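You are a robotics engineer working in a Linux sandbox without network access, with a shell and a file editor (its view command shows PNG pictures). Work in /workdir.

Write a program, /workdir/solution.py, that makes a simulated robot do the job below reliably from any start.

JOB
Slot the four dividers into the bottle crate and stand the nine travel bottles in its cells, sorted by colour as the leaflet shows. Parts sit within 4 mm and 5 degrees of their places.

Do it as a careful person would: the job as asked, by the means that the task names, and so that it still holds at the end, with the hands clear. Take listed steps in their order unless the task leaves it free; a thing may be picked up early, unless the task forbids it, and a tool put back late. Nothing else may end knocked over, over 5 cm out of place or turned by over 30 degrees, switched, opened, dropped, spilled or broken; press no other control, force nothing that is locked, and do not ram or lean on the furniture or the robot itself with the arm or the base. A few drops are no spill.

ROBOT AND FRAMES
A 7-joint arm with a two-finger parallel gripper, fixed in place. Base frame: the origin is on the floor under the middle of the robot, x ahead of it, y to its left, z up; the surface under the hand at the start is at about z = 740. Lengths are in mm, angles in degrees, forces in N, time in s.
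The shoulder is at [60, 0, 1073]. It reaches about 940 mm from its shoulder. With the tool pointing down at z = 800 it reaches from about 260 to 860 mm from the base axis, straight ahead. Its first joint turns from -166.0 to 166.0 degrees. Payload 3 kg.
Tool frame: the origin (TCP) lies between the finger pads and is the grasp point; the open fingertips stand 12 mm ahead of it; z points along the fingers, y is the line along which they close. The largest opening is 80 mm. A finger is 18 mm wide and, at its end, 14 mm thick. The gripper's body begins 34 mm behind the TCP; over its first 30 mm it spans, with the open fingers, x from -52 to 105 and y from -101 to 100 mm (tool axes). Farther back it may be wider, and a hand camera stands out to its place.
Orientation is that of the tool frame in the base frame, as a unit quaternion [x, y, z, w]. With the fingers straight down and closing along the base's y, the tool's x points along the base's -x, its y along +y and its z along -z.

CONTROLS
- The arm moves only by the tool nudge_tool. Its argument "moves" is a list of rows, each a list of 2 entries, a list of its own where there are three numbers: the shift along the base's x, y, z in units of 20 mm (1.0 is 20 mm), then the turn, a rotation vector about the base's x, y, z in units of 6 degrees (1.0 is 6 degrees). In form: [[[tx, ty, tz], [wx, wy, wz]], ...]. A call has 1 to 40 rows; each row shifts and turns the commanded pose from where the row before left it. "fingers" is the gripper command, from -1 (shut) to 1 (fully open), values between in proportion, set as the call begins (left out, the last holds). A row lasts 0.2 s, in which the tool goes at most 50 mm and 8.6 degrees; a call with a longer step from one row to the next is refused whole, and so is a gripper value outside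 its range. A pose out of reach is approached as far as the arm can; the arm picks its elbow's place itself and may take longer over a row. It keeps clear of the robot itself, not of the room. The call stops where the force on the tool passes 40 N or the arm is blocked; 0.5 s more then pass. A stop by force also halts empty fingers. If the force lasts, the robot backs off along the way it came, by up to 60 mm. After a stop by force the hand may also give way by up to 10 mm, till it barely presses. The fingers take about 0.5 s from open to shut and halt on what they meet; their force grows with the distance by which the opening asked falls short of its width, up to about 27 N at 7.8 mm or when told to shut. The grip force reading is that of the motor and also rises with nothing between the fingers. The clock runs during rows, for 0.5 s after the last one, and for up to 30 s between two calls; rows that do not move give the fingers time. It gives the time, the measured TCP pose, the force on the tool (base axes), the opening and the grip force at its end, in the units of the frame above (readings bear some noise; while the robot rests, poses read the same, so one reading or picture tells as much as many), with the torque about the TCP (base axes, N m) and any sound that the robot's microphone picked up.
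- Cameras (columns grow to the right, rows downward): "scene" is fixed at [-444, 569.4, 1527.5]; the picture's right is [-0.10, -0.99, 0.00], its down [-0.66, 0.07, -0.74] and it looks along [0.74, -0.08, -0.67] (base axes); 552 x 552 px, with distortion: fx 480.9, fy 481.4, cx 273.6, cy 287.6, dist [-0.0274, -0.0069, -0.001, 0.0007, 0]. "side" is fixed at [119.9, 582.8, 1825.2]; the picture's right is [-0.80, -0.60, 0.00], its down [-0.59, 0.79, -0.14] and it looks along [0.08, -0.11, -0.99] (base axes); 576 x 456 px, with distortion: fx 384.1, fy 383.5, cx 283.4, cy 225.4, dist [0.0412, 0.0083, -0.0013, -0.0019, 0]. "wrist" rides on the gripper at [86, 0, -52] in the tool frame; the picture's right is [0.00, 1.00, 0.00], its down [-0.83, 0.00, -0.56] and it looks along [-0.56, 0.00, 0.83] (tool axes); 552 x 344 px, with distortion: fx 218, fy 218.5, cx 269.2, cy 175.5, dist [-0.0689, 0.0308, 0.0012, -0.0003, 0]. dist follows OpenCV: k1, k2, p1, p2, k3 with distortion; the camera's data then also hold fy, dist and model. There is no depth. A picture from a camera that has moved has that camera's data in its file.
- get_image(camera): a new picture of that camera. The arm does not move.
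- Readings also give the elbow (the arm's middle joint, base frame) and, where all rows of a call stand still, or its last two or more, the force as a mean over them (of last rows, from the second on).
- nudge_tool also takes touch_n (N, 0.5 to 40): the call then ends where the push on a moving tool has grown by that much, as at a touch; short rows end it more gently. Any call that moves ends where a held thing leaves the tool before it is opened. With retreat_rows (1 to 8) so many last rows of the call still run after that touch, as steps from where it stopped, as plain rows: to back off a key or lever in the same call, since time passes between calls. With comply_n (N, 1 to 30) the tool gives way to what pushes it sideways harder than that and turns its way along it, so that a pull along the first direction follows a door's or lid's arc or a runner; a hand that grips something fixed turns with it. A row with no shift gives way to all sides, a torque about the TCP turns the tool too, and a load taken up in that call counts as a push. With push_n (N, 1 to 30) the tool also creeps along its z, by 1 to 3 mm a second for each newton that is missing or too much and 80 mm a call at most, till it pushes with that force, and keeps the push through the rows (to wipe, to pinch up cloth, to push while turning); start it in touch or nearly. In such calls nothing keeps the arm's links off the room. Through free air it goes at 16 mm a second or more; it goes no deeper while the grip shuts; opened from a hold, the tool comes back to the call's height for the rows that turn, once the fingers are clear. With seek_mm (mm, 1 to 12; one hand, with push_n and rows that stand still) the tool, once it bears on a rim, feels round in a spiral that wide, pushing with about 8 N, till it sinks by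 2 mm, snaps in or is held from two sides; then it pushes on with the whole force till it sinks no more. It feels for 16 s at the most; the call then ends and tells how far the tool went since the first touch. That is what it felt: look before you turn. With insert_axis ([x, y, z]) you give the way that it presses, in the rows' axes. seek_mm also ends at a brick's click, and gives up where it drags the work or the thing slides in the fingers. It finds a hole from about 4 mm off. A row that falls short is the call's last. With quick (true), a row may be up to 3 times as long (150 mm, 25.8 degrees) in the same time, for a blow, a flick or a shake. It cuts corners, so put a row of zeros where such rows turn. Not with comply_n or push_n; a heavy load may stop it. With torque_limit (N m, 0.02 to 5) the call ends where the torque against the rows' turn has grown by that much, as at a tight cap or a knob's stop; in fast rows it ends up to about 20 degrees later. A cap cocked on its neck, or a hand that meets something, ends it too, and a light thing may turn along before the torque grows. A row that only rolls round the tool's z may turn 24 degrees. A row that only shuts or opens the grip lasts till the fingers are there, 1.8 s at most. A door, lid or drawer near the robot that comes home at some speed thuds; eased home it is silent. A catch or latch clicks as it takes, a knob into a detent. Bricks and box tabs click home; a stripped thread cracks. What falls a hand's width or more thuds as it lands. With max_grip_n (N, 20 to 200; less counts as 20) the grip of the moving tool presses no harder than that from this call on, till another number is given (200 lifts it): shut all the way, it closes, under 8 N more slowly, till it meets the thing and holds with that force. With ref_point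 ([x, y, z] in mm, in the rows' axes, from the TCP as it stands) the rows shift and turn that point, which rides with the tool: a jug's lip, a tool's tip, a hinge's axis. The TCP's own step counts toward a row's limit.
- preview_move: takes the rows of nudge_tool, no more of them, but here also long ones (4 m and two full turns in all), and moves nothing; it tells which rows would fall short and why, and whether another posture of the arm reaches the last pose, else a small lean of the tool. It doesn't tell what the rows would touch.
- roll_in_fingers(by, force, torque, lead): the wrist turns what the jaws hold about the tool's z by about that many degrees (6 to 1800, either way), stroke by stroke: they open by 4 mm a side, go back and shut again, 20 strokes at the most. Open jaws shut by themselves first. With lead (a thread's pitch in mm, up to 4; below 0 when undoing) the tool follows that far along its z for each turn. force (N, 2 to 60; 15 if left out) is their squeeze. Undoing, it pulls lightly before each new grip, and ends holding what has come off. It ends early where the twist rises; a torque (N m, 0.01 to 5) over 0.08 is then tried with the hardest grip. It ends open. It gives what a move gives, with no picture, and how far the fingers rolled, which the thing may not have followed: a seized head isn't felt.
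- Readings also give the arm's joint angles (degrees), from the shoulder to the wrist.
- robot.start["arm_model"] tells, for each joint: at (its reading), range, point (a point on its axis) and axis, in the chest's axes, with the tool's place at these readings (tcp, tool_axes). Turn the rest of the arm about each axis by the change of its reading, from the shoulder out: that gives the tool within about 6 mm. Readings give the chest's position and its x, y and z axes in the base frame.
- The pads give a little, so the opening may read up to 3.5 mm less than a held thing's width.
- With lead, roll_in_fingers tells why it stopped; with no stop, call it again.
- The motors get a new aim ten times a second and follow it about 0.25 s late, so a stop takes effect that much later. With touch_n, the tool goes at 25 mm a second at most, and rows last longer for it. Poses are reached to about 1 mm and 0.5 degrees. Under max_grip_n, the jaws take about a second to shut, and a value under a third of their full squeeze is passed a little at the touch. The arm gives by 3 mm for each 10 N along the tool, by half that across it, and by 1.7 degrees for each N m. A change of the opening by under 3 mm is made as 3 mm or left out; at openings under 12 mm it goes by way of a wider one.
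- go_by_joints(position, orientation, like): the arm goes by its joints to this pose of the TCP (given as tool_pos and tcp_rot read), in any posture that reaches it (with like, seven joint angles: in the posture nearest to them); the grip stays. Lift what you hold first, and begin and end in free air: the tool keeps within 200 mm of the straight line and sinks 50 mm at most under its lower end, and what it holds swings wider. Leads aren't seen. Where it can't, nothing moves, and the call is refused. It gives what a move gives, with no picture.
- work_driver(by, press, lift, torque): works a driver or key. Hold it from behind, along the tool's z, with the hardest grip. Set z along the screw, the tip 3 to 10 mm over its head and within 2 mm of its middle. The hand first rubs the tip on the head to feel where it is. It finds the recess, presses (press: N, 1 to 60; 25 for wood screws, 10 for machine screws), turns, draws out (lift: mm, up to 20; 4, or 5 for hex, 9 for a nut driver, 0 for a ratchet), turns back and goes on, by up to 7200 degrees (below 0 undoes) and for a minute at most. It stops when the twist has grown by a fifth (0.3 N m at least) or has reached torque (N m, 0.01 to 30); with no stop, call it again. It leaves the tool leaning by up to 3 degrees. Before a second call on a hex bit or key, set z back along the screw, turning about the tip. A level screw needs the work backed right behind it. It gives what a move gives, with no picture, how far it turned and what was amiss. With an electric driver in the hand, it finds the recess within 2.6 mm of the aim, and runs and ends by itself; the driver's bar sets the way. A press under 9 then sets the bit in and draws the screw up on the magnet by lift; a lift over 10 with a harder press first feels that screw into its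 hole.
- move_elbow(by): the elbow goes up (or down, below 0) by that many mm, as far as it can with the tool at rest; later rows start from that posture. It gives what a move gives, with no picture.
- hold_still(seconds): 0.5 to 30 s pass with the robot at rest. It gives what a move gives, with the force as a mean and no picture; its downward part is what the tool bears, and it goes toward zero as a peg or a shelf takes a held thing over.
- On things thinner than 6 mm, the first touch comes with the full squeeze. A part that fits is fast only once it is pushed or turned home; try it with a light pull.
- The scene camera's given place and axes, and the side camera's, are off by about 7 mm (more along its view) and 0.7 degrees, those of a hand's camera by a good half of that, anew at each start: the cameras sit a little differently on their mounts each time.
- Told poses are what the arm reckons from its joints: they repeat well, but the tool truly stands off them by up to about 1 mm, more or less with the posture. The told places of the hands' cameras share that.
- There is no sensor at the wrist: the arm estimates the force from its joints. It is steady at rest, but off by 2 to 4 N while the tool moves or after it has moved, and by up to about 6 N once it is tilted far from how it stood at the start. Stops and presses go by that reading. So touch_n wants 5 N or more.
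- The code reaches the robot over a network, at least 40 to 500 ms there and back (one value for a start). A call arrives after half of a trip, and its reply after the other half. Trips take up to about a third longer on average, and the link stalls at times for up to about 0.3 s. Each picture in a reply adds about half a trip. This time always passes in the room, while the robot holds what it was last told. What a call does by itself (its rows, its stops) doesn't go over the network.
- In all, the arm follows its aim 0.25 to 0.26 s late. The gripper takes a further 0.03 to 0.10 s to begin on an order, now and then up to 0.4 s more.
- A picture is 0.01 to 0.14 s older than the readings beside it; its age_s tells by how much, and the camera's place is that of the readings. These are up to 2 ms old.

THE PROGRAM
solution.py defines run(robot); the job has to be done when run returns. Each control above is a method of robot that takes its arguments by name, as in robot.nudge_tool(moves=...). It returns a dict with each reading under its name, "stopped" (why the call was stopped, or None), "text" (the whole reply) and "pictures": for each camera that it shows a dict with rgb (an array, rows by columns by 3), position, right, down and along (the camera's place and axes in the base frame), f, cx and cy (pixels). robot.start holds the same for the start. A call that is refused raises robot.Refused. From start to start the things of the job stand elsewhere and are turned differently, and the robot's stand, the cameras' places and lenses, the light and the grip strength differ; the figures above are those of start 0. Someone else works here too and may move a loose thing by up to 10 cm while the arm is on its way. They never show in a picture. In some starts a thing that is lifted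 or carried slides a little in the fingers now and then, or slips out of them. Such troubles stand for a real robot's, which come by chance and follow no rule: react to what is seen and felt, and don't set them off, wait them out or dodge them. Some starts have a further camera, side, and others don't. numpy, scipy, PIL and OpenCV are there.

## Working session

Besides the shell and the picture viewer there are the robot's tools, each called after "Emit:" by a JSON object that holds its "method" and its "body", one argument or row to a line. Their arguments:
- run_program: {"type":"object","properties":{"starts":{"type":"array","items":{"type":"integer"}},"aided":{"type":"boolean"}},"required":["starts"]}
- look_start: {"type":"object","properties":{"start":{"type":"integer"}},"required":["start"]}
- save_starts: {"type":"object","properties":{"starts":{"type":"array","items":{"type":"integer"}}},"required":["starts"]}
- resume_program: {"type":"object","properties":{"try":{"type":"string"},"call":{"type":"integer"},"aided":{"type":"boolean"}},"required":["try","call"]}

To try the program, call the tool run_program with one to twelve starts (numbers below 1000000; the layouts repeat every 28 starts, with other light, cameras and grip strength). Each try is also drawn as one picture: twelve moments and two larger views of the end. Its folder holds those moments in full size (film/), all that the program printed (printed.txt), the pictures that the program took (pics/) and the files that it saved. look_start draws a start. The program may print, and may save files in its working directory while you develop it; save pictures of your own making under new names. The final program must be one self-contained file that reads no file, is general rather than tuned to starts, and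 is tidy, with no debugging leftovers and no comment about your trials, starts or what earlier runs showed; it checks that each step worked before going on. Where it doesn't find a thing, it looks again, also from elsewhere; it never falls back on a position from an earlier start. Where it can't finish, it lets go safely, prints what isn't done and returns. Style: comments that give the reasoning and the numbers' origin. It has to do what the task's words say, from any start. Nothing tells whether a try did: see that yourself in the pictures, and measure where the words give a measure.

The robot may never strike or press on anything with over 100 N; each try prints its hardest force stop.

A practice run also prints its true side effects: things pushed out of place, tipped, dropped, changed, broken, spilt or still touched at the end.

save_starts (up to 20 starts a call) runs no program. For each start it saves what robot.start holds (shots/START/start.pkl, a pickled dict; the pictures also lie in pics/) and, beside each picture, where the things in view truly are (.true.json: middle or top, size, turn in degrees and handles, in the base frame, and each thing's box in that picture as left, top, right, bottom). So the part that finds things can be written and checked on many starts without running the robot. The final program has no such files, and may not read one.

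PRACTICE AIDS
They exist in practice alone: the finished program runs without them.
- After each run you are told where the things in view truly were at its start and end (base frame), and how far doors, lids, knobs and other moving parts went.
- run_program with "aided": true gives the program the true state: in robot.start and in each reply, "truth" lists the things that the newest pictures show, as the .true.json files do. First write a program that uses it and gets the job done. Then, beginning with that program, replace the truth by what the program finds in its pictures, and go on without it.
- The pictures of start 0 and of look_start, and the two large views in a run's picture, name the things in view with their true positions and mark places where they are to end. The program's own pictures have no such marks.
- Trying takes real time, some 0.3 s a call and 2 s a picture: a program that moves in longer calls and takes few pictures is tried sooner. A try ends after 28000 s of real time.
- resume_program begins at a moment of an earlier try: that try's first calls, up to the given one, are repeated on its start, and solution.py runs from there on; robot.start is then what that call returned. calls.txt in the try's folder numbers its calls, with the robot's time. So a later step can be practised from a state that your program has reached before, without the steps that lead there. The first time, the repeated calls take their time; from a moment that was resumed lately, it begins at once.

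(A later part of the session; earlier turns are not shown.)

```bash
cd /workdir && cat src/50_arm.py src/70_world.py
```

```text
# ---------------------------------------------------------------------------- the arm

class Kinematics:
    """The arm's joints as the robot describes them, to plan for reach and for room round the links."""

    WRIST_BACK = 207.0      # from the TCP back along the tool to the level of the wrist's joints
    LINK_RADIUS = 65.0
    SLACK = 5.0
    STRETCHED = 38.0        # the elbow is straight at 27 degrees, where the arm loses control of its reach

    def __init__(self, start):
        model = start["arm_model"]
        chest = pose(start["chest position"], np.transpose(start["chest axes"]))
        self.rest = np.array(model["at"])
        self.points = apply(chest, model["point"])
        self.axes = unit(np.array(model["axis"]) @ chest[:3, :3].T)
        self.tool = chest @ pose(model["tcp"], np.transpose(model["tool_axes"]))
        self.shoulder = self.points[0]
        self.low, self.high = (np.array(model["range"]) + [10, -10]).T
        self.low[3], self.high[3] = self.STRETCHED, self.high[3] + 3

    def chain(self, joints):
        """The tool's pose, and each joint's point and axis."""
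        turns = np.tile(np.eye(4), (len(joints), 1, 1))
        turns[:, :3, :3] = Rotation.from_rotvec(self.axes * (joints - self.rest)[:, None], degrees=True).as_matrix()
        turns[:, :3, 3] = self.points - np.einsum("nij,nj->ni", turns[:, :3, :3], self.points)
        frames = np.array(list(itertools.accumulate(turns, np.matmul)))
        points = np.einsum("nij,nj->ni", frames[:, :3, :3], self.points) + frames[:, :3, 3]
        return frames[-1] @ self.tool, points, np.einsum("nij,nj->ni", frames[:, :3, :3], self.axes)

    def solve(self, target, joints=None, slack=0.0):
        """Joint angles for a tool pose with the elbow up, near the given ones; None if out of reach.

        The joints stay well off their limits, or by `slack` degrees less.
        """
        back = target[:3, 3] - self.WRIST_BACK * target[:3, 2] - self.shoulder
        if np.linalg.norm(back) > 820:   # upper arm, forearm and wrist in one line
            return None
        if joints is None:
            azimuth = heading(back)
            middle = (self.low[6] + self.high[6]) / 2
            joints = np.array([azimuth, 20, 0, 100, 0, 60, middle + wrap(azimuth + 90 - heading(target[:3, 1]) - middle)])
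        scale = np.array([1, 1, 1, 4, 4, 4])
        upright_elbow = np.diag([0, 0, 0.01, 0, 0, 0, 0])
        for _ in range(25):
            tool, points, axes = self.chain(joints)
            error = scale * step_between(tool, target)
            if np.linalg.norm(error) < 0.3:
                return joints
            rates = scale * np.c_[np.radians(np.cross(axes, tool[:3, 3] - points)), axes]
            step = np.linalg.solve(rates @ rates.T + 0.1 * np.eye(7) + upright_elbow, rates @ error - upright_elbow @ joints)
            joints = np.clip(joints + step / max(1, np.abs(step).max() / 25), self.low - slack, self.high + slack)
        return None

    def arc(self, start, end):
        """The tool's poses as the joints turn evenly from one set of angles to another."""
        return [self.chain(joints)[0] for joints in np.linspace(start, end, int(np.abs(end - start).max() / 8) + 2)]

    def links(self, joints):
        """Centres of balls that hold the forearm and the wrist."""
        _, points, axes = self.chain(joints)
        return np.vstack([np.linspace(points[3], points[4], 6), points[5] + np.outer((-50, 50), axes[5])])

    def strain(self, point):
        """How far a point lies off the ring round the shoulder in which the tool can be turned every way."""
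        return max(0.0, abs(np.linalg.norm((point - self.shoulder)[:2]) - 550) - 170)

    def drawn_in(self, frame, height, radius):
        """The pose raised to a height, its wrist no farther from the shoulder than `radius`."""
        out = (frame[:3, 3] - self.WRIST_BACK * frame[:3, 2] - self.shoulder)[:2]
        wanted = np.clip(np.linalg.norm(out), 300, radius)
        return shift(*(wanted * unit(out) - out), height - frame[2, 3]) @ frame


class Arm:
    """Moves the tool and keeps the last readings."""

    ROW_SHIFT, ROW_TURN, ROWS = 45.0, 8.0, 40    # within a call's limits
    TOUCH = 8.0                                  # twice the error of the force reading

    def __init__(self, robot):
        self.robot, self.model = robot, Kinematics(robot.start)
        self.holding = False
        self.take(robot.start)
        self.aim = self.tool     # rows count from the commanded pose, which no reply tells

    def take(self, reply):
        self.tool = pose(reply["tool_pos"], Rotation.from_quat(reply["tcp_rot"]).as_matrix())
        self.joints = np.array(reply["joint angles"])
        self.opening, self.force = reply["finger_gap"], np.array(reply["wrist_force"])
        self.stopped = reply["stopped"]

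    def finish(self, reply, target):
        """Tells whether the tool has got to the target."""
        self.take(reply)
        distance, angle = gap_between(self.tool, target)
        arrived = not self.stopped and distance < 4 and angle < 2
        self.aim = target if arrived else self.tool
        if self.holding and self.opening < 1:
            self.holding = False
            raise Trouble("the part slipped out of the fingers")
        return arrived

    def attempt(self, *targets, pace=1.0, **options):
        """Go in straight lines through the targets; tells whether the tool got there."""
        rows, last = [], self.aim
        for target in targets:
            step = step_between(last, target)
            count = int(max(np.linalg.norm(step[:3]) / self.ROW_SHIFT, np.linalg.norm(step[3:]) / self.ROW_TURN) / pace) + 1
            rows += [[(step[:3] / count / 20).tolist(), (step[3:] / count / 6).tolist()]] * count
            last = target
        for first in range(0, len(rows), self.ROWS):
            reply = self.robot.nudge_tool(moves=rows[first:first + self.ROWS], **options)
            if reply["stopped"]:
                break
        return self.finish(reply, last)

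    def move(self, *targets, **options):
        if not self.attempt(*targets, **options):
            raise Trouble(self.stopped or "the arm fell short")

    def feel(self, *targets):
        """Go slowly and stop at a touch; tells whether the tool got there."""
        return self.attempt(*targets, touch_n=self.TOUCH)

    def settle(self, target):
        """Come to a pose always from the same side, so that the joints' friction leaves the same error."""
        sideways = unit(np.cross(Z, target[:3, 3]))
        self.move(stepped(target, np.r_[3 * sideways + 8 * Z, -1.5 * Z]), target, pace=0.2)

    def travel(self, target):
        """Swing round to a pose in free air. Going by joints keeps the elbow up and the wrist unwound."""
        goal = self.model.solve(target, slack=self.model.SLACK)
        if goal is None:
            raise Trouble("a pose is out of reach")
        legs = int(abs(goal[0] - self.joints[0] + goal[2] - self.joints[2]) / 50) + 1   # a long arc is refused
        for joints in np.linspace(self.joints, goal, legs + 1)[1:]:
            frame = target if np.allclose(joints, goal) else self.model.chain(joints)[0]
            quaternion = Rotation.from_matrix(frame[:3, :3]).as_quat()
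            try:
                reply = self.robot.go_by_joints(position=frame[:3, 3].tolist(), orientation=quaternion.tolist(),
                                                like=joints.tolist())
            except self.robot.Refused:
                self.move(*self.model.arc(self.joints, joints)[1:-1], frame)
                continue
            if not self.finish(reply, frame):
                raise Trouble(self.stopped or "the arm fell short")

    def set_fingers(self, opening):
        self.holding = False
        self.attempt(self.aim, self.aim, self.aim, fingers=float(np.clip(opening / 40 - 1, -1, 1)))

    def grip(self):
        self.set_fingers(0)
        self.holding = self.opening > 1


# ---------------------------------------------------------------------------- keeping track of things

class World:
    """Where everything is, as last seen."""

    def __init__(self):
        self.lens = Lens()
        self.table = self.crate = self.leaflet = None
        self.boards = []
        self.loose = []                 # parts that are neither in their places nor in the hand
        self.placed = {}                # parts by their entries in PLACES
        self.held = self.grip = None    # the part in the hand, and the grip on it as last seen
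        self.doubts = Counter()         # how often a glance did not find a thing where it should be

    def things(self, *but):
        everything = [self.crate, self.leaflet, *self.boards, *self.loose, *self.placed.values()]
        return [thing for thing in everything if thing and thing not in but]

    def screens(self, *but):
        """The things that can hide others."""
        return [thing for thing in self.things(*but) if not isinstance(thing, Board)]

    def undone(self):
        return [place for place in PLACES if place not in self.placed]

    def missing(self):
        """How many parts of each kind are not accounted for."""
        counts = Counter(kind for kind, _ in PLACES)
        counts.subtract(part.kind for part in [*self.loose, *self.placed.values(), self.held] if part)
        return counts

    def remove(self, part):
        self.loose = [other for other in self.loose if other is not part]
        self.placed = {place: other for place, other in self.placed.items() if other is not part}

    def in_crate(self, part):
        x, y, _ = np.abs(apply(inverse(self.crate.frame), part.position))
        return x < Crate.HALF_X and y < Crate.HALF_Y

    def sits_in(self, part, place):
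        """Whether a part is down in that place. Grooves and cells then hold it as nearly as the job asks."""
        off = inverse(self.crate.place(*place)) @ part.frame
        turned = abs(wrap(heading(off[:3, 0]), 180))
        return np.linalg.norm(off[:2, 3]) < 8 and abs(off[2, 3]) < 4 and tilt_of(off) < 7 and turned < 15

    def settle(self, part):
        """Note a loose part that sits in a place of its kind, or set one that stands on what it stands on.

        Either is known better than a fit can tell.
        """
        for place in self.undone():
            if place[0] == part.kind and self.sits_in(part, place):
                self.remove(part)
                self.placed[place], part.frame = part, self.crate.place(*place)
                return
        on_board = any(board.distance(np.r_[part.position[:2], board.position[2] + 1]) < 0 for board in self.boards)
        floor = self.table.height + (Crate.FLOOR if self.in_crate(part) else Board.HEIGHT * on_board)
        height = floor + (Divider.HEIGHT if isinstance(part, Divider) else Bottle.HALF)
        if tilt_of(part.frame) < 5 and abs(part.position[2] - height) < 5:
            part.frame = upright(*part.position[:2], height, heading(part.frame[:3, 0]))

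    def put_crate(self, frame):
        """What is in the crate goes with it."""
        self.crate.frame = frame
        for place, part in self.placed.items():
            part.frame = self.crate.place(*place)

    def follow_crate(self, views):
        """Refit the crate; tells whether it is seen about where it was."""
        crate = self.crate.at(self.crate.frame)
        if fit(crate, views, self.screens(self.crate), (10, 10, 0.01, 0.001, 0.001, 5)) < 0.5:
            return False
        self.put_crate(crate.frame)
        return True

    def find_fixtures(self, views):
        """The table, the crate, the boards and the leaflet; tells whether the first two were found."""
        self.table = self.table or find_table(views)
        if not self.table:
            return False
        low, high, height = self.table.low - 40, self.table.high + 40, self.table.height
        if not (self.crate and self.follow_crate(views)):
            crate = find_crate(views, Plan(low, high, 4.0), height)
            if not crate or fit(crate, views, (), SLIDING if self.crate else (30, 30, 5, 0.001, 0.001, 20)) < 0.25:
                return False
            if self.crate:
                facing = crate.frame[:3, 0] @ self.crate.frame[:3, 0] > 0
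                self.put_crate(crate.frame @ turn(Z, 0 if facing else 180))
                self.follow_crate(views)
            else:
                self.crate = crate
        self.boards = find_boards(views, Plan(low, high, 6.0), height) or self.boards
        self.leaflet = find_leaflet(views, Plan(low, high, 6.0), height) or self.leaflet
        for thing in self.boards + [self.leaflet] * bool(self.leaflet):
            fit(thing, views, [self.crate], SLIDING)
        return True

    def confirm(self, part, views):
        """Refit a part in several views; tells whether it is there."""
        screens = self.screens(part)
        if part.stands and self.in_crate(part):     # little more than its top is seen
            share = fit(part, views, screens, IN_PLACE, (6, 4, 3, 2))
            return share > 0.35 and (isinstance(part, Divider) or bottle_evidence(part, views, screens)["cap"] > 0.3)
        if isinstance(part, Divider):
            return fit(part, views, screens, IN_RACK, (6, 4, 3, 2)) * divider_quality(part, views, screens) > 0.12
        share = fit(part, views, screens, UPRIGHT if tilt_of(part.frame) < 3 else NEARBY, (6, 4, 3, 2))
        return is_borne(part, self.table, screens) and bottle_quality(part, share, views, screens) > 0.35

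    def review(self, views):
        """Strike off the placed parts that are not seen in their places. Bottles hide the dividers, but also prove them."""
        bottles = {place: part for place, part in self.placed.items() if isinstance(part, Bottle)}
        for place, part in list((bottles or self.placed).items()):
            if not (self.confirm(part, views) and self.sits_in(part, place)):
                self.remove(part)
            part.frame = self.crate.place(*place)

    def measure(self, place, views):
        """Where in its cell a placed bottle stands; as the crate is fitted in the same views, their errors cancel."""
        twin = self.placed[place].at(self.crate.place(*place))
        share = fit(twin, views, self.screens(self.placed[place]), IN_CELL, (6, 4, 3, 2))
        return twin.frame if share > 0.5 else self.crate.place(*place)

    def search_cells(self, views):
        """A bottle that has got into a cell shows little more than its cap; what is missing helps to tell its colour."""
        for place in self.undone():
            colours = [colour for colour in COLOURS if self.missing()[colour]]
            bottle = place[0] in COLOURS and colours and Bottle(self.crate.place(*place), None)
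            if bottle and all(part.distance(bottle.position) > 0 for part in self.loose):
                seen = bottle_evidence(bottle, views, self.screens())
                bottle = Bottle(bottle.frame, max(colours, key=seen.get))
                if seen["cap"] > 0.5 and self.confirm(bottle, views) and self.sits_in(bottle, place):
                    self.loose.append(bottle)

    def find_parts(self, views):
        """Drop the parts that are no longer where they were, and search for all that are missing."""
        for view in views:
            view.set_apart(self.crate)
        self.review(views)
        self.loose = [part for part in self.loose if self.confirm(part, views)]
        if any(self.missing()[kind] for kind in COLOURS):
            self.loose += find_standing_bottles(views, self.table, self.missing(), self.screens())
        if any(self.missing()[kind] for kind in DIVIDERS):
            plan = Plan(self.table.low - 40, self.table.high + 40, 3.0)
            self.loose += find_dividers(views, plan, self.table.height, self.missing(), self.screens())
        for colour in COLOURS:
            if self.missing()[colour]:
                self.loose += find_fallen_bottles(views, self.table, colour, self.missing()[colour], self.screens())
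        if self.placed:
            self.search_cells(views)
        for part in self.loose:
            self.settle(part)

    def doubt(self, thing, name):
        """A doubt that surveys have twice found groundless is not raised again."""
        self.doubts[thing] += 1
        if self.doubts[thing] <= 2:
            raise Trouble(f"{name} is no longer where it was")

    def watch(self, view):
        """Raise Trouble if the picture shows bare ground where a bottle or the crate should be."""
        view.set_apart(self.crate)
        for bottle in self.loose:
            if isinstance(bottle, Bottle):
                seen = bottle_evidence(bottle, [view], self.screens())
                if seen["cap"] < -0.1 and seen[bottle.colour] < 0.05 or seen[bottle.colour] < -0.3:
                    self.doubt(bottle, f"a {bottle.name}")
        rim = along_line(lattice(both(Crate.HALF_X - 5), both(Crate.HALF_Y - 5), [Crate.HEIGHT])[[0, 1, 3, 2, 0]], 10)[0]
        shares = poll([view], apply(self.crate.frame, rim), ["table", "wood"], self.screens(self.crate))
        if shares["table"].sum() > max(4, 0.4 * shares["wood"].sum()):
            self.doubt(self.crate, "the crate")
```

```bash
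cd /workdir && cat src/60_plan.py
```

```text
# ---------------------------------------------------------------------------- planning a move

CARRY = 320.0        # the TCP's height over the table on the way: a held bottle then clears standing ones by 50 mm
FAR = 760.0          # how far from the shoulder the wrist can be at that height
BACK_OFF = 60.0      # the fingers come and go along their own axis for this far
STEEPEST = 52.0      # a tool that leans more brings the arm's wrist down to the table
RELEASE = 6.0        # by this much the fingers open wider than a part to let it go
DEPTH = 22.0         # a part reaches this far past the TCP: 12 mm short of the housing, and safe if it slides

# The tool's pose in a part's frame as the fingers close (`frame`) and once they hold it (`held`).
Grip = namedtuple("Grip", "cost frame held width")
# The pose in which a part is let go, `drop` mm over where it comes to rest; `place` if that is one of PLACES.
Goal = namedtuple("Goal", "cost frame drop place", defaults=(1.5, None))
Move = namedtuple("Move", "cost part grip opening goal")


@functools.lru_cache(maxsize=None)
def divider_grips(kind):
    """Grips on the upper edge, best where the camera just sees the near end, 79 mm from the TCP.

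    The others serve where a divider stands at the end of the arm's reach: off its middle, with
    the tool leaning along it or even a little across it.
    """
    divider, grips = Divider(np.eye(4), kind), []
    for side, along, lean, depth in itertools.product((0, 180), (0, 25, -25, 45, -45, 65, -65), (0, 10, -10, 20, -20), (DEPTH, 10)):
        x = max(0.0, divider.half - 79) + along
        spot = turn(Z, side) @ shift(x=-x, z=-depth)
        held = spot @ turn(Y, 180 + lean)
        if abs(x) < divider.half - 15 and Hand(held, 20).distance(divider.skin).min() > 5:
            cost = abs(along) / 15 + abs(lean) / 5 + (DEPTH - depth) / 4
            grips += [Grip(cost + abs(skew), spot @ turn(X, skew) @ turn(Y, 180 + lean), held, Divider.THICKNESS)
                      for skew in (0, 3, -3, 6, -6, 9, -9, 12, -12)]
    return grips


@functools.lru_cache(maxsize=None)
def bottle_grips():
    """Grips across either side, from over the cap to square on, in which the housing clears the bottle.

    No finger fits between two bottles in the crate, but one does in the gap that four of them leave at
    their corners. So there are grips across the corners too, which friction keeps from turning.
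    """
    bottle, grips = Bottle(np.eye(4), None), []
    leans = (0, 15, -15, 30, -30, 45, -45, 60, -60, 75, -75, 90, -90, 110, -110, 130, -130)
    square = lattice((0, 90, 180, 270), leans, (12, DEPTH, 45, 66, 95), (0, 5))
    diagonal = lattice(np.add.outer((90, 270), both(33.5)).ravel(), (0, 8, -8, 16, -16), (12, DEPTH), [0])
    for roll, lean, depth, back in np.vstack([square, diagonal]):
        frame = shift(z=Bottle.HALF - depth) @ turn(Z, roll) @ turn(Y, 180 + lean) @ shift(z=-back)
        width = np.ptp(bottle.parts[0].corners @ frame[:3, 1])
        # The pads should lie well on the bottle, best on its flat sides, and its weight should not twist it in them.
        lever = abs(np.sin(np.radians(lean)) * (Bottle.HALF - depth))
        cost = (depth < DEPTH) + back / 8 + lever / 50 + (roll % 180 > 0) / 4 + 1.5 * (roll % 90 > 0)
        if Hand(frame, width + 8).distance(bottle.skin).min() > 3:
            grips.append(Grip(cost, frame, frame, width))
    return grips


def grips_for(part):
    """All grips on a part. A fallen bottle may also be taken askew: it turns square in the closing fingers."""
    if isinstance(part, Divider):
        return divider_grips(part.kind)
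    if part.stands:
        return bottle_grips()
    return [grip._replace(cost=grip.cost + abs(twist) / 12, frame=turn(Z, twist) @ grip.frame)
            for twist in (0, 12, -12, 24, -24) for grip in bottle_grips() if np.abs(grip.frame[:2, 1]).max() > 0.99]


def presses_for(part):
    """Grips of no width: the shut fingers press on top of a part, to drag it."""
    skin, presses = part.skin, []
    for along, yaw, lean in lattice((0, 30, -30), range(0, 360, 30), (0, 20, -20)):
        spot = apply(part.frame, (0, 0, along))[:2]
        top = skin[np.linalg.norm(skin[:, :2] - spot, axis=1) < 16, 2].max()
        frame = inverse(part.frame) @ pointing_down((*spot, top), yaw, lean) @ shift(z=-15)
        presses.append(Grip(abs(along) / 30, frame, frame, 0.0))
    return presses


def tool_lean(frame):
    return 180 - tilt_of(frame)


def poses_along(path):
    """Poses close together on straight lines through the given ones."""
    yield path[0]
    for start, end in zip(path, path[1:]):
        distance, angle = gap_between(start, end)
        count = int(max(distance / 20, angle / 10)) + 1
        yield from (stepped(start, step_between(start, end) * (index + 1) / count) for index in range(count))


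class Room:
    """What the hand, the arm and a held part have to keep clear of.

    A plan leaves margins that a `tight` room gives away when it is checked after a closer look.
    """

    AMPLE = 25.0

    def __init__(self, model, table, things, tight=False):
        self.model, self.table, self.things = model, table, things
        self.margin, self.slack = (0.5, model.SLACK) if tight else (2.5, 0.0)
        self.skins = [thing.skin for thing in things]
        self.boxes = np.array([(skin.min(0) - self.AMPLE, skin.max(0) + self.AMPLE) for skin in self.skins])
        self.is_ground = np.array([isinstance(thing, Board) for thing in things] + [True])

    def gaps(self, body):
        """The body's distance from each thing, up to AMPLE, and last from the table."""
        points = body.skin
        low, high = points.min(0), points.max(0)
        gaps = np.r_[np.full(len(self.things), self.AMPLE), low[2] - self.table.height]
        for index in np.flatnonzero(np.all((self.boxes[:, 0] < high) & (self.boxes[:, 1] > low), axis=1)):
            skin, (start, end) = self.skins[index], self.boxes[index]
            own = points[np.all((points > start) & (points < end), axis=1)]
            other = skin[np.all((skin > low - self.AMPLE) & (skin < high + self.AMPLE), axis=1)]
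            gaps[index] = min(self.things[index].distance(own).min(initial=self.AMPLE),
                              body.distance(other).min(initial=self.AMPLE))
        return gaps

    def clears(self, body, path, least):
        """Whether the body keeps the given distances all along a path."""
        return all(np.all(self.gaps(body.at(frame)) >= least) for frame in poses_along(path))

    def over(self, frame):
        return self.model.drawn_in(frame, self.table.height + CARRY, FAR)

    def empty_way(self, tool):
        """The way out from a grip with open fingers; the way in is the same."""
        clear = tool @ shift(z=-BACK_OFF)
        return [tool, clear, self.over(clear)]

    def laden_way(self, tool):
        """The way up with a part, straight up for more than a divider's height; the way down is the same."""
        return [tool, shift(z=90) @ tool, self.over(tool)]

    def reaches(self, way):
        """Whether the arm can come down the way with room for its links."""
        joints = None
        for frame in reversed(way):
            joints = self.model.solve(frame, joints, self.slack)
            if joints is None:
                return False
            balls = self.model.links(joints)
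            gaps = [thing.distance(balls).min() for thing in self.things] + [balls[:, 2].min() - self.table.height]
            if min(gaps) < self.model.LINK_RADIUS - self.slack:
                return False
        return True

    def admits(self, part, tool, opening, extra=0.0):
        """Whether the part can be taken from its pose, or left in it, by the tool in that pose."""
        least = np.where(self.is_ground, min(2.0, self.margin), self.margin + extra)
        hand = Hand(tool, opening)
        empty, laden = self.empty_way(tool), self.laden_way(tool)
        if np.any(self.gaps(hand) < least) or not (self.reaches(empty) and self.reaches(laden)):
            return False
        # A part may touch things where it rests; it only must not come closer to them.
        carried = [frame @ inverse(tool) @ part.frame for frame in laden]
        return (self.clears(hand, empty, least) and self.clears(hand, laden, least)
                and self.clears(part, carried, np.minimum(least, self.gaps(part) - 1.5)))

    def can_leave(self, part, grip, goal):
        """Whether a part that is held in this way can be left at the goal."""
        tool, there = goal.frame @ grip.held, part.at(goal.frame)
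        if grip.width:
            free = isinstance(part, Divider) or self.gaps(there).min() > -2     # the shapes lack grooves and slots
        else:
            free = self.clears(Hand(tool, 0), [part.frame @ grip.frame, tool], self.margin)
        return free and tool_lean(tool) < STEEPEST + self.slack and self.admits(there, tool, grip.width + RELEASE)

    def allows(self, move):
        return (self.admits(move.part, move.part.frame @ move.grip.frame, move.opening)
                and self.can_leave(move.part, move.grip, move.goal))

    def shortcut(self, part, grip, start, end):
        """A low way with a held part between two tool poses, so that it would not fall far; None if there is none."""
        for height in (45, 90):
            ends = [self.model.solve(shift(z=height) @ tool, slack=self.slack) for tool in (start, end)]
            if all(joints is not None for joints in ends):
                way = self.model.arc(*ends)
                if (self.clears(Hand(start, grip.width), way, 12) and self.reaches(way)
                        and self.clears(part, [frame @ inverse(grip.held) for frame in way], 12)):
                    return way
        return None

    def free_spots(self, near, count=12):
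        """Spots on the bare table with room round them, in easy reach and near a point, as (cost, x, y, azimuth)."""
        spots = lattice(*(np.arange(low, high, 20.0) for low, high in zip(self.table.low, self.table.high)))
        room = self.table.inset(spots)
        for thing, skin in zip(self.things, self.skins):
            outline = cv2.convexHull(skin[:, :2].astype(np.float32))
            extra = 20 * isinstance(thing, Board)    # a board is no hindrance to the hand
            gap = np.array([-cv2.pointPolygonTest(outline, tuple(spot), True) for spot in spots])
            room = np.minimum(room, np.where(gap > 35, gap + extra, gap))
        out = spots - self.model.shoulder[:2]
        costs = np.abs(np.linalg.norm(out, axis=1) - 550) / 120 + np.linalg.norm(spots - near[:2], axis=1) / 200
        costs = np.where(room > 45, costs - np.minimum(room, 120) / 30, np.inf)
        chosen = []
        while len(chosen) < count and np.isfinite(costs.min()):
            best = costs.argmin()
            chosen.append((costs[best], *spots[best], heading(out[best])))
            costs[np.linalg.norm(spots - spots[best], axis=1) < 55] = np.inf
        return chosen

    def standing_goals(self, spots):
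        height = self.table.height + Bottle.HALF + 1.5
        return [Goal(cost, upright(x, y, height, azimuth + yaw))
                for cost, x, y, azimuth in spots for yaw in range(0, 360, 45)]

    def lying_goals(self, spots):
        """Poses on a side or an edge, best with the cap toward the robot, where a leaning tool can take it."""
        goals = []
        for (cost, x, y, azimuth), yaw, roll in itertools.product(spots, range(-120, 121, 30), range(0, 360, 90)):
            height = self.table.height + (Bottle.THICKNESS if roll % 180 else Bottle.WIDTH) / 2 + 1.5
            frame = upright(x, y, height, azimuth + yaw) @ turn(Y, -90) @ turn(Z, roll)
            ends = apply(frame, lattice([0], [0], both(Bottle.HALF)))
            if self.table.inset(ends).min() > 25 and self.gaps(Bottle(frame, None))[:-1].min() > 6:
                goals.append(Goal(cost + abs(yaw) / 90, frame))
        return goals

    def dragging_goals(self, part):
        """Poses to which a part can slide in a straight line."""
        goals, least = [], np.minimum(self.margin, self.gaps(part) - 1.5)
        for distance, direction in lattice((50, 90, 140), heading(part.frame[:3, 2]) + np.arange(0, 360, 30)):
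            frame = shift(*(distance * turn(Z, direction)[:3, 0])) @ part.frame
            if self.table.inset(part.at(frame).skin).min() > 10 and self.clears(part, [part.frame, frame], least):
                goals.append(Goal(distance / 100, frame, 0.0))
        return goals

    def opening_for(self, part, grip):
        """How wide the fingers can come down round the part, with what cost. Wide is better, and so is room beside them."""
        tool = part.frame @ grip.frame
        if not grip.width:
            return (0 if self.admits(part, tool, 0) else np.inf), 0.0
        span = 2 * np.abs(apply(inverse(tool), part.skin)[:, 1]).max() if isinstance(part, Bottle) else grip.width
        for cost, (spare, extra) in enumerate(((18, 4.5), (9, 0))):
            if self.admits(part, tool, span + spare, extra):
                return cost, span + spare
        return np.inf, None

    def plan(self, part, grips, goals, then=None, effort=3000):
        """The best move of the part to one of the goals; None if so many checks find none.

        `then`, if given, tells for a goal whether the job can go on from there.
        """
        grips = [grip for grip in grips if tool_lean(part.frame @ grip.frame) < STEEPEST]
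        if not grips or not goals:
            return None
        first = np.array([tool_lean(part.frame @ grip.frame) for grip in grips])
        last = np.degrees(np.arccos(np.clip(-np.array([grip.held[:3, 2] for grip in grips])
                                            @ np.array([goal.frame[2, :3] for goal in goals]).T, -1, 1)))
        costs = np.add.outer([grip.cost for grip in grips] + (first / 40) ** 2, [goal.cost for goal in goals])
        costs = np.where(last < STEEPEST, costs + (last / 40) ** 2, np.inf)
        openings = {}
        while effort > 0 and np.isfinite(costs.min()):
            i, j = np.unravel_index(costs.argmin(), costs.shape)
            if i not in openings:
                extra, openings[i] = self.opening_for(part, grips[i])
                costs[i] += extra
            elif not self.can_leave(part, grips[i], goals[j]):
                costs[i, j], effort = np.inf, effort - 1
            elif then and not then(goals[j]):
                costs[:, j], effort = np.inf, effort - 100
            else:
                return Move(costs[i, j], part, grips[i], openings[i], goals[j])
        return None


class Planner:
    """Chooses the next move."""

    def __init__(self, model, world):
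        self.model, self.world = model, world
        self.failures = []          # the part's position and the grip in each move that failed, to try another next
        self.parked = set()         # bottles that were stood on a free spot

    def room(self, *but, tight=False):
        return Room(self.model, self.world.table, self.world.things(*but), tight)

    def grips_on(self, part):
        failed = Counter(frame.tobytes() for position, frame in self.failures if np.linalg.norm(position - part.position) < 20)
        return [grip._replace(cost=grip.cost + 4 * failed[grip.frame.tobytes()]) for grip in grips_for(part)]

    def place_goals(self, place):
        """A part may go in either way round. Where the fingers cannot follow it all the way, it slides down the rest."""
        frame = self.world.crate.place(*place)
        return [Goal(drop / 8, shift(z=drop) @ frame @ turn(Z, yaw), drop, place)
                for drop in (0.5, 4, 8, 12, 16, 22, 28, 34, 39) for yaw in (0, 180)]

    def plan_aside(self, bottle, ignored=()):
        """Stand a bottle on a free spot or, if the tool cannot lean that far for it, lay it down better."""
        room, grips = self.room(bottle, *ignored), self.grips_on(bottle)
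        spots = (self.room() if bottle.stands else self.room(bottle)).free_spots(bottle.position)
        standing = room.standing_goals(spots)
        return room.plan(bottle, grips, standing) or room.plan(
            bottle, grips, room.lying_goals(spots),
            then=lambda goal: room.plan(bottle.at(goal.frame), bottle_grips(), standing, effort=200))

    def plan_drag(self, bottle):
        """Drag a fallen bottle that the hand cannot get round to where it can."""
        room = self.room(bottle)
        return room.plan(bottle, presses_for(bottle), room.dragging_goals(bottle),
                         then=lambda goal: self.plan_aside(bottle.at(goal.frame), [bottle]))

    def plan_toward(self, part, place, ignored=()):
        """A move that takes the part to the place or, for a bottle, is a step on the way there."""
        move = None
        if place[0] == part.kind and part.stands:
            move = self.room(part, *ignored).plan(part, self.grips_on(part), self.place_goals(place))
        if not move and isinstance(part, Bottle) and part not in self.parked:
            move = self.plan_aside(part, ignored)
            return move and move._replace(cost=move.cost + 100)
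        return move

    def plan_past(self, part, place, movable):
        """A move that takes away one of the movable bottles that are in the part's way."""
        movable = [bottle for bottle in movable if bottle is not part]
        move = movable and self.plan_toward(part, place, movable)
        for bottle in movable if move else ():
            if not self.room(part, *(other for other in movable if other is not bottle)).allows(move):
                aside = self.plan_aside(bottle)
                if aside:
                    return aside
        return None

    def choose(self, place):
        """The next move toward filling the place; None if there is none."""
        world = self.world
        loose = [part for part in world.loose if isinstance(part, Bottle)]
        placed = [part for part in world.placed.values() if isinstance(part, Bottle)]
        # The housing reaches 101 mm to the sides: a fallen bottle nearer to the crate is best fetched before that fills.
        urgent = [bottle for bottle in loose if not bottle.stands and world.crate.distance(bottle.skin).min() < 110]
        wanted = [part for part in world.loose if part.kind == place[0]]
        for parts in (urgent, [part for part in wanted if part.stands], [part for part in wanted if not part.stands]):
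            moves = list(filter(None, (self.plan_toward(part, place) for part in parts)))
            if moves:
                # Parts at the ends of the reach allow few grips, so they go first, while the crate has room for any.
                return min(moves, key=lambda move: move.cost - self.model.strain(move.part.position) / 40)
            for move in itertools.chain((self.plan_past(part, place, loose) for part in parts),
                                        (self.plan_drag(part) for part in parts if part in loose and not part.stands),
                                        (self.plan_past(part, place, loose + placed) for part in parts)):
                if move:
                    return move
        return None

    def goal_for_held(self, place):
        """Where the held part can go, as it now lies in the fingers: the place, if any, or else a free spot."""
        part, room = self.world.held, self.room(tight=True)
        goals = self.place_goals(place) if place and place[0] == part.kind else []
        if isinstance(part, Bottle):
            spots = room.free_spots(part.position)
            goals += room.standing_goals(spots) + room.lying_goals(spots)
        return next((goal for goal in goals if room.can_leave(part, self.world.grip, goal)), None)
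```

```bash
cd /workdir && cat src/75_scout.py src/80_job.py
```

```text
# ---------------------------------------------------------------------------- getting about and looking

class Scout:
    """Takes the hand about at carrying height, and takes the pictures."""

    RINGS = ((350, 15), (520, 22), (680, 15))    # for a survey: the TCP's distance from the shoulder, and its lean
    SWEEP, WIDEST = 22.0, 100.0                  # degrees between its pictures, and from straight ahead at most

    def __init__(self, arm, world, planner):
        self.arm, self.world, self.planner = arm, world, planner
        self.way_out = []           # poses through which the hand gets back to carrying height
        self.azimuths = None
        self.calibrated = self.oriented = False

    def free_radius(self):
        """How far out the hand can swing round. Only the leaflet is high enough to be in a held part's way."""
        if not (self.world.held and self.world.leaflet):
            return FAR
        skin = self.world.leaflet.skin
        high = skin[skin[:, 2] > self.world.table.height + CARRY - 2 * Bottle.HALF - 30]
        return np.clip(np.linalg.norm(high[:, :2] - self.arm.model.shoulder[:2], axis=1).min() - 110, 350, FAR)

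    def rise(self):
        """Get back to carrying height the way the hand came."""
        way, self.way_out = self.way_out, []
        height = (self.world.table.height if self.world.table else NOMINAL_TABLE) + CARRY
        last = way[-1] if way else self.arm.aim
        way.append(self.arm.model.drawn_in(last, max(height, last[2, 3]), self.free_radius()))
        if max(gap_between(self.arm.aim, way[-1])) > 2 and not self.arm.attempt(*way):
            self.arm.move(way[-1])

    def go_over(self, frame):
        """Go to a pose at carrying height."""
        self.rise()
        gate = self.arm.model.drawn_in(frame, frame[2, 3], self.free_radius())
        self.arm.travel(gate)
        if gap_between(gate, frame)[0] > 1:
            self.arm.move(frame)

    def look(self, masked=True):
        """A picture; unless `masked`, the held part is not hidden from the fits."""
        picture, held = self.arm.robot.get_image(camera="wrist")["pictures"]["wrist"], self.world.held
        riders = [Hand(self.arm.tool, self.arm.opening, whole=False)]
        if held:
            held.frame = self.arm.tool @ inverse(self.world.grip.held)
            riders += [held.at(held.frame)] * masked
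        return View(picture, self.world.lens, riders)

    def look_at_held(self):
        """Measure how the part lies in the fingers.

        Its height and tilt there are known better from the grip than a picture tells, so it is only
        taken to have slid or swung where that fits clearly better.
        """
        view, part, tool = self.look(masked=False), self.world.held, self.arm.tool
        screens, best = self.world.screens(), part.at(part.frame)
        best_score = fit(best, [view], screens, GRIPPED[type(part)], (8, 5, 3, 2), about=tool)
        for slip in sorted(lattice((0, 8, -8, 16, -16), [0], (0, 8, 16, 24, -8), [0], (0, 8, -8), [0]), key=np.linalg.norm):
            if best_score > 0.82 - 0.005 * np.linalg.norm(slip):
                break
            guess = part.at(tool @ step_pose(slip) @ inverse(tool) @ part.frame)
            share = fit(guess, [view], screens, SLID[type(part)], (12, 8, 5, 3, 2), about=tool)
            score = share - 0.1 - 0.004 * sum(gap_between(part.frame, guess.frame))
            if score > best_score:
                best, best_score = guess, score
        if best_score < 0.3:
            raise Trouble(f"the {part.name} lies strangely in the fingers")
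        part.frame = best.frame
        self.world.grip = self.world.grip._replace(held=inverse(part.frame) @ tool)
        view.riders.append(best)
        return view

    def ring_point(self, azimuth, radius, height):
        out = radius * np.array([np.cos(np.radians(azimuth)), np.sin(np.radians(azimuth))])
        return np.r_[self.arm.model.shoulder[:2] + out, height]

    def look_from(self, azimuth, radius, lean, yaw=0.0):
        self.go_over(pointing_down(self.ring_point(azimuth, radius, NOMINAL_TABLE + CARRY + 10), azimuth + yaw, lean))
        return self.look()

    def sweep(self):
        """Pictures along the first ring, to either side for as long as the table goes on."""
        start = heading(self.arm.tool[:3, 3] - self.arm.model.shoulder)
        views = {start: self.look_from(start, *self.RINGS[0])}
        for step in (-self.SWEEP, self.SWEEP):
            azimuth = start
            while abs(azimuth + step) < self.WIDEST:
                wedge = lattice(azimuth + step * np.linspace(1, 2.2, 8), range(300, 900, 20), [NOMINAL_TABLE])
                if poll([views[azimuth]], np.array([self.ring_point(*at) for at in wedge]), ["table"])["table"].mean() < 0.06:
                    break
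                azimuth += step
                views[azimuth] = self.look_from(azimuth, *self.RINGS[0])
        self.azimuths = sorted(views)
        return list(views.values())

    def look_round(self, yaw):
        """Pictures of the whole table from rings round the robot; with a yaw, from between the usual places."""
        views = [] if self.azimuths else self.sweep()
        for radius, lean in self.RINGS[bool(views):]:
            radius = min(radius, self.free_radius())
            here = heading(self.arm.tool[:3, 3] - self.arm.model.shoulder)
            backward = abs(self.azimuths[0] - here) > abs(self.azimuths[-1] - here)
            for azimuth in self.azimuths[::-1 if backward else 1]:
                views.append(self.look_from(azimuth + yaw / 5, radius, lean, yaw))
        return views

    def look_at(self, point, yaw, lean, height):
        """A picture with the point a little above its middle, clear of the fingers; None if the hand cannot get there."""
        frame = pointing_down((0, 0, height), yaw, lean)
        eye, ray = apply(frame, (86, 0, -52)), frame[:3, :3] @ (-0.42, 0, 0.91)
        frame = shift(*(point - eye - ray * (point[2] - eye[2]) / ray[2])) @ frame
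        room = self.planner.room()
        way = [frame, room.over(frame)]
        if not (room.reaches(way) and room.clears(Hand(frame, 80), way, 15)):
            return None
        self.go_over(way[-1])
        self.way_out = way[1:]
        self.arm.move(frame)
        return self.look()

    def look_at_crate(self, angles, height):
        """Pictures of the crate, for pairs of the tool's yaw from the crate's side and its lean."""
        crate = self.world.crate
        outward = heading(crate.position - self.arm.model.shoulder)
        front = outward + wrap(heading(crate.frame[:3, 1]) - outward, 180)
        top = apply(crate.frame, (0, 0, Crate.HEIGHT))
        views = [self.look_at(top, front + yaw, lean, crate.position[2] + height) for yaw, lean in angles]
        return [view for view in views if view]

    def survey(self):
        """Find everything anew; what is not found is looked for from other places as well."""
        world, views = self.world, []
        if not world.held:
            self.rise()
            self.arm.set_fingers(80)
        for yaw in (0, -45, 45):
            views += self.look_round(yaw)
            if not world.find_fixtures(views):
                continue
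            if not self.calibrated:
                close = self.look_at_crate(((-60, 0), (0, 25), (90, 0), (90, 25), (0, 0)), 210)
                self.calibrated = len(close) > 2 and calibrate(world.lens, world.crate, close, ()) > 0.6
                world.table.height = world.crate.position[2]
                views += close
                world.find_fixtures(views)
            world.find_parts(views)
            self.oriented = self.oriented or face_label(world.crate, views, world.screens(world.crate))
            if self.calibrated and self.oriented and not +world.missing():
                return
        if not (world.crate and self.calibrated and self.oriented):
            raise Trouble("the crate or its label was not found")


# ---------------------------------------------------------------------------- the job

# For lowering a part: how far over its seat it first meets something, by how much its foot may
# then be off along and across it, and where to try next (x, y, yaw) if it lands on a rim.
Entry = namedtuple("Entry", "height play search")
GROOVE_SEARCH = ((0, 0, 0), (0, 0.8, 0), (0, -0.8, 0), (1.2, 0, 0), (-1.2, 0, 0), (0, 0, 0.5), (0, 0, -0.5),
                 (0, 1.6, 0), (0, -1.6, 0))
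CELL_SEARCH = ((0, 0, 0), (0, 0, 0), (3, 0, 0), (-3, 0, 0), (0, 2.5, 0), (0, -2.5, 0))
ENTRIES = {"long": Entry(Crate.HEIGHT - Crate.FLOOR, (0.5, 0.4), GROOVE_SEARCH),    # grooves leave 0.7 mm a side
           "short": Entry(Divider.HEIGHT, (0.5, 0.4), GROOVE_SEARCH),
           **dict.fromkeys(COLOURS, Entry(Divider.HEIGHT, (1.5, 1.5), CELL_SEARCH))}    # cells leave 3 mm a side


class Job:
    """Looks, plans one move, makes it and checks it, till all places are filled."""

    STEPS = 60          # the job takes 13 moves, and up to 4 more for each fallen bottle
    OFF_CENTRE = 2.9    # the job's 4 mm, less twice the error of the measurement

    def __init__(self, robot):
        self.arm, self.world = Arm(robot), World()
        self.planner = Planner(self.arm.model, self.world)
        self.scout = Scout(self.arm, self.world, self.planner)
        self.sure = False           # whether the world is known well enough to plan in it
        self.reseated = Counter()   # by place

    def refit(self, part, views):
        """Follow a resting part over the table. Views from one direction do not tell its height and tilt well."""
        screens, reaches = self.world.screens(part), (12, 8, 5, 3, 2)
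        if isinstance(part, Divider):
            share = fit(part, views, screens, IN_RACK, reaches)
        else:
            share = fit(part, views, screens, RESTING, reaches, about=pose(part.position))
        if share < 0.3:
            raise Trouble(f"the {part.name} is no longer where it was")
        if part in self.world.loose:
            self.world.settle(part)

    def approach(self, move):
        """Look, come nearer, look again and bring the fingers to the part. Tells whether the plan held on those looks."""
        world, arm, scout, part, grip = self.world, self.arm, self.scout, move.part, move.grip
        room, views = self.planner.room(part, tight=True), []
        scout.go_over(room.empty_way(part.frame @ grip.frame)[-1])
        arm.set_fingers(move.opening)
        for stage in (1, 0):
            views.append(scout.look())
            world.watch(views[-1])
            self.refit(part, views)
            way = room.empty_way(part.frame @ grip.frame)
            if not room.admits(part, way[0], move.opening):
                return False
            scout.way_out = way[stage + 1:]
            # A fingertip may find the ground, or a rack's rail, a little early.
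            if not arm.feel(way[stage + 1], way[stage]) and gap_between(arm.tool, way[0])[0] > 6:
                raise Trouble(f"the hand met something on its way to the {part.name}")
        return True

    def drag(self, move):
        arm = self.arm
        if arm.feel(shift(z=-12) @ arm.aim):
            raise Trouble(f"the fingers did not find the {move.part.name}")
        arm.attempt(shift(*(move.goal.frame[:3, 3] - move.part.position)) @ arm.aim, pace=0.15, push_n=arm.TOUCH)
        self.scout.way_out = [shift(z=BACK_OFF) @ arm.aim]
        self.world.remove(move.part)
        self.sure = False

    def pick(self, move):
        world, arm, part, grip = self.world, self.arm, move.part, move.grip
        arm.grip()
        if not (arm.holding and grip.width - 7 < arm.opening < grip.width + 4):
            arm.set_fingers(move.opening)
            raise Trouble(f"the fingers missed the {part.name}")
        # The pads centre the part between them; along them it stays as the tool's real pose has met it.
        off = inverse(part.frame @ grip.frame) @ arm.tool
        held = grip.held @ shift(x=off[0, 3], z=off[2, 3]) @ turn(Y, rotation_vector(off)[1])
        world.remove(part)
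        world.held, world.grip = part, grip._replace(held=held)
        self.planner.parked.discard(part)
        self.scout.way_out = self.planner.room().laden_way(arm.aim)[1:]
        arm.move(shift(z=25) @ arm.aim, pace=0.1)

    def aim_held(self, frame):
        """The pose to command so that the held part comes to a frame, allowing for the arm's present error."""
        return frame @ self.world.grip.held @ inverse(self.arm.tool) @ self.arm.aim

    def set_aside(self, goal):
        """Carry the held part to a free spot, low over the table if there is a way, and set it down by feel."""
        world, arm, scout, part = self.world, self.arm, self.scout, self.world.held
        room, tool = self.planner.room(tight=True), goal.frame @ world.grip.held
        shortcut = scout.way_out and room.shortcut(part, world.grip, shift(z=-25) @ arm.aim, tool)
        if shortcut:
            arm.move(*shortcut, pace=0.6)
        else:
            scout.go_over(room.over(tool))
        scout.way_out = room.laden_way(tool)[1:]
        world.watch(scout.look())
        way = [tool] if shortcut else [scout.way_out[0], tool]
        if not arm.feel(*way) and gap_between(arm.tool, tool)[0] > 30:      # it may have slid down a little
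            raise Trouble(f"the {part.name} met something on its way down")

    def carry(self, goal):
        """Bring the held part over its place; gives the goal, revised for how the part then lies in the fingers."""
        world, scout, part = self.world, self.scout, self.world.held
        scout.go_over(self.planner.room().over(goal.frame @ world.grip.held))
        view = scout.look_at_held()
        world.watch(view)
        if not world.follow_crate([view]):
            world.doubt(world.crate, "the crate")
        room = self.planner.room(tight=True)
        for other in self.planner.place_goals(goal.place):
            if gap_between(other.frame, goal.frame)[1] < 90 and room.can_leave(part, world.grip, other):
                scout.way_out = room.laden_way(other.frame @ world.grip.held)[1:]
                self.arm.move(scout.way_out[-1])
                return other
        raise Trouble(f"the {part.name} has shifted in the fingers")

    def lower(self, goal):
        """Bring the held part down into its place, steering by pictures that show both it and the crate.

        The camera's errors then cancel. Where the part lands on a rim, it is lifted and tried a little to the side.
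        """
        world, arm, part = self.world, self.arm, self.world.held
        entry, in_crate = ENTRIES[part.kind], inverse(world.crate.frame) @ goal.frame
        hover = entry.height + 6 - goal.drop

        def target(height, offset=(0, 0, 0)):
            return shift(z=height) @ world.crate.frame @ in_crate @ upright(*offset[:2], 0, offset[2])

        def look():
            world.follow_crate([self.scout.look_at_held()])     # where bottles hide the crate, it stays as it was seen

        if not arm.feel(*(target(height) @ world.grip.held for height in (90, hover + 12))):
            raise Trouble(f"the {part.name} met something on its way down")
        for offset in entry.search:
            for _ in range(4):
                arm.settle(self.aim_held(target(hover, offset)))
                look()
                off = apply(inverse(target(hover, offset)) @ part.frame, part.foot) - part.foot
                if np.all(np.abs(off[:, :2]) < entry.play):
                    break
            seat = self.aim_held(target(0, offset))
            if arm.feel(seat) or gap_between(arm.tool, seat)[0] < 3:
                return
            look()      # it may have slid down in the fingers, and be home already
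            if part.position[2] < target(3)[2, 3]:
                return
            arm.move(shift(z=target(hover + 4)[2, 3] - part.position[2]) @ arm.aim, pace=0.3)
        raise Trouble(f"the {part.name} did not go down into its place")

    def release(self):
        world, arm, part = self.world, self.arm, self.world.held
        arm.set_fingers(world.grip.width + RELEASE)
        world.held = None
        world.loose.append(part)
        self.scout.way_out = self.planner.room().empty_way(arm.aim)[1:]
        arm.move(self.scout.way_out.pop(0), pace=0.3)

    def check_centring(self, places, views):
        """A cell has more play than the job allows: a bottle that stands too far to one side is to be set in again."""
        world = self.world
        for place in places:
            if place[0] in COLOURS and self.reseated[place] < 2:
                part, frame = world.placed[place], world.measure(place, views)
                if gap_between(frame, part.frame)[0] > self.OFF_CENTRE:
                    self.reseated[place] += 1
                    world.remove(part)
                    world.loose.append(part.at(frame))

    def check(self, part, goal):
        """See from near, and from higher up and aside, that a part has stayed where it was let go."""
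        world, arm, scout = self.world, self.arm, self.scout
        part.frame = shift(z=-goal.drop) @ goal.frame
        arm.set_fingers(60)
        views, room = [scout.look()], self.planner.room(tight=True)
        beside = [room.over(scout.way_out[-1] @ shift(y=side)) for side in both(80)]
        scout.way_out += [frame for frame in beside if room.reaches([frame])][:1]
        scout.rise()
        views.append(scout.look())
        if fit(part, views, world.screens(part), IN_PLACE, (10, 6, 4, 3, 2)) < 0.3:
            raise Trouble(f"the {part.name} has not stayed where it was put")
        world.settle(part)
        if goal.place in world.placed:
            world.follow_crate(views)
            self.check_centring([goal.place], views)
        elif goal.place:
            raise Trouble(f"the {part.name} does not sit in its place")
        elif part.stands:
            self.planner.parked.add(part)

    def put(self, goal):
        part = self.world.held
        if goal.place:
            goal = self.carry(goal)
            self.lower(goal)
        else:
            self.set_aside(goal)
        self.release()
        self.check(part, goal)

    def make(self, move):
        self.planner.failures.append((move.part.position, move.grip.frame))
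        try:
            if not self.approach(move):
                return
            if not move.grip.width:
                return self.drag(move)
            self.pick(move)
        except Trouble:
            self.world.remove(move.part)    # it is searched for afresh, as it may have been seen wrongly
            raise
        self.put(move.goal)
        self.planner.failures.pop()

    def let_go(self):
        """Set the held part down by feel on a free spot, however it lies in the fingers."""
        _, x, y, azimuth = self.planner.room().free_spots(self.arm.tool[:3, 3])[0]
        over = pointing_down((x, y, self.world.table.height + CARRY), azimuth)
        self.scout.go_over(over)
        self.arm.feel(shift(z=20 - CARRY) @ over)
        self.world.held.frame = self.arm.tool @ inverse(self.world.grip.held)
        self.release()

    def go_on_with_held(self, place, setbacks):
        """After a setback, try the place again. Then a bottle is put aside, to be gripped anew."""
        hopeful = setbacks <= (2 if isinstance(self.world.held, Bottle) else 4)
        goal = setbacks <= 4 and self.planner.goal_for_held(place if hopeful else None)
        if goal:
            self.put(goal)
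        else:
            self.let_go()
            raise Trouble("a part had to be set down")

    def inspect(self):
        """A last look at the filled crate; tells whether all is well."""
        world = self.world
        views = self.scout.look_at_crate(((0, 25), (-60, 0), (60, 15)), CARRY - 40)
        world.follow_crate(views)
        world.review(views)
        if world.undone():
            raise Trouble("a bottle is not seen in its place")
        self.check_centring(PLACES, views)
        return not world.undone()

    def work(self):
        world, setbacks = self.world, 0
        fruitless = Counter()       # by kind: how often no move was found
        for _ in range(self.STEPS):
            try:
                if not self.sure:
                    self.scout.survey()
                    self.sure = True
                if not world.undone() and self.inspect():
                    return
                # A bottle that cannot be had may come to light once the others are out of the way.
                place = min(world.undone(), key=lambda place: place[0] in COLOURS and fruitless[place[0]] // 2)
                if fruitless[place[0]] >= 4:
                    return
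                if world.held:
                    self.go_on_with_held(place, setbacks)
                    continue
                move, setbacks = self.planner.choose(place), 0
                if not move:
                    fruitless[place[0]] += 1
                    raise Trouble(f"no way was found to fetch a {place[0]} part")
                self.make(move)
            except (Trouble, self.arm.robot.Refused) as trouble:
                print(f"Looking again: {trouble}.")
                self.sure, setbacks = False, setbacks + 1
                if not self.arm.holding:
                    world.held = None
                if setbacks > 8:
                    return

    def finish(self):
        """Leave the hand empty and clear of everything."""
        try:
            if self.world.held:
                self.let_go()
            self.scout.rise()
        except (Trouble, self.arm.robot.Refused) as trouble:
            print(f"The hand could not be cleared: {trouble}.")


def run(robot):
    job = Job(robot)
    job.work()
    job.finish()
    if job.world.undone():
        print("Not in place:", ", ".join(kind + (" divider" if kind in DIVIDERS else " bottle") for kind, _ in job.world.undone()))
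```

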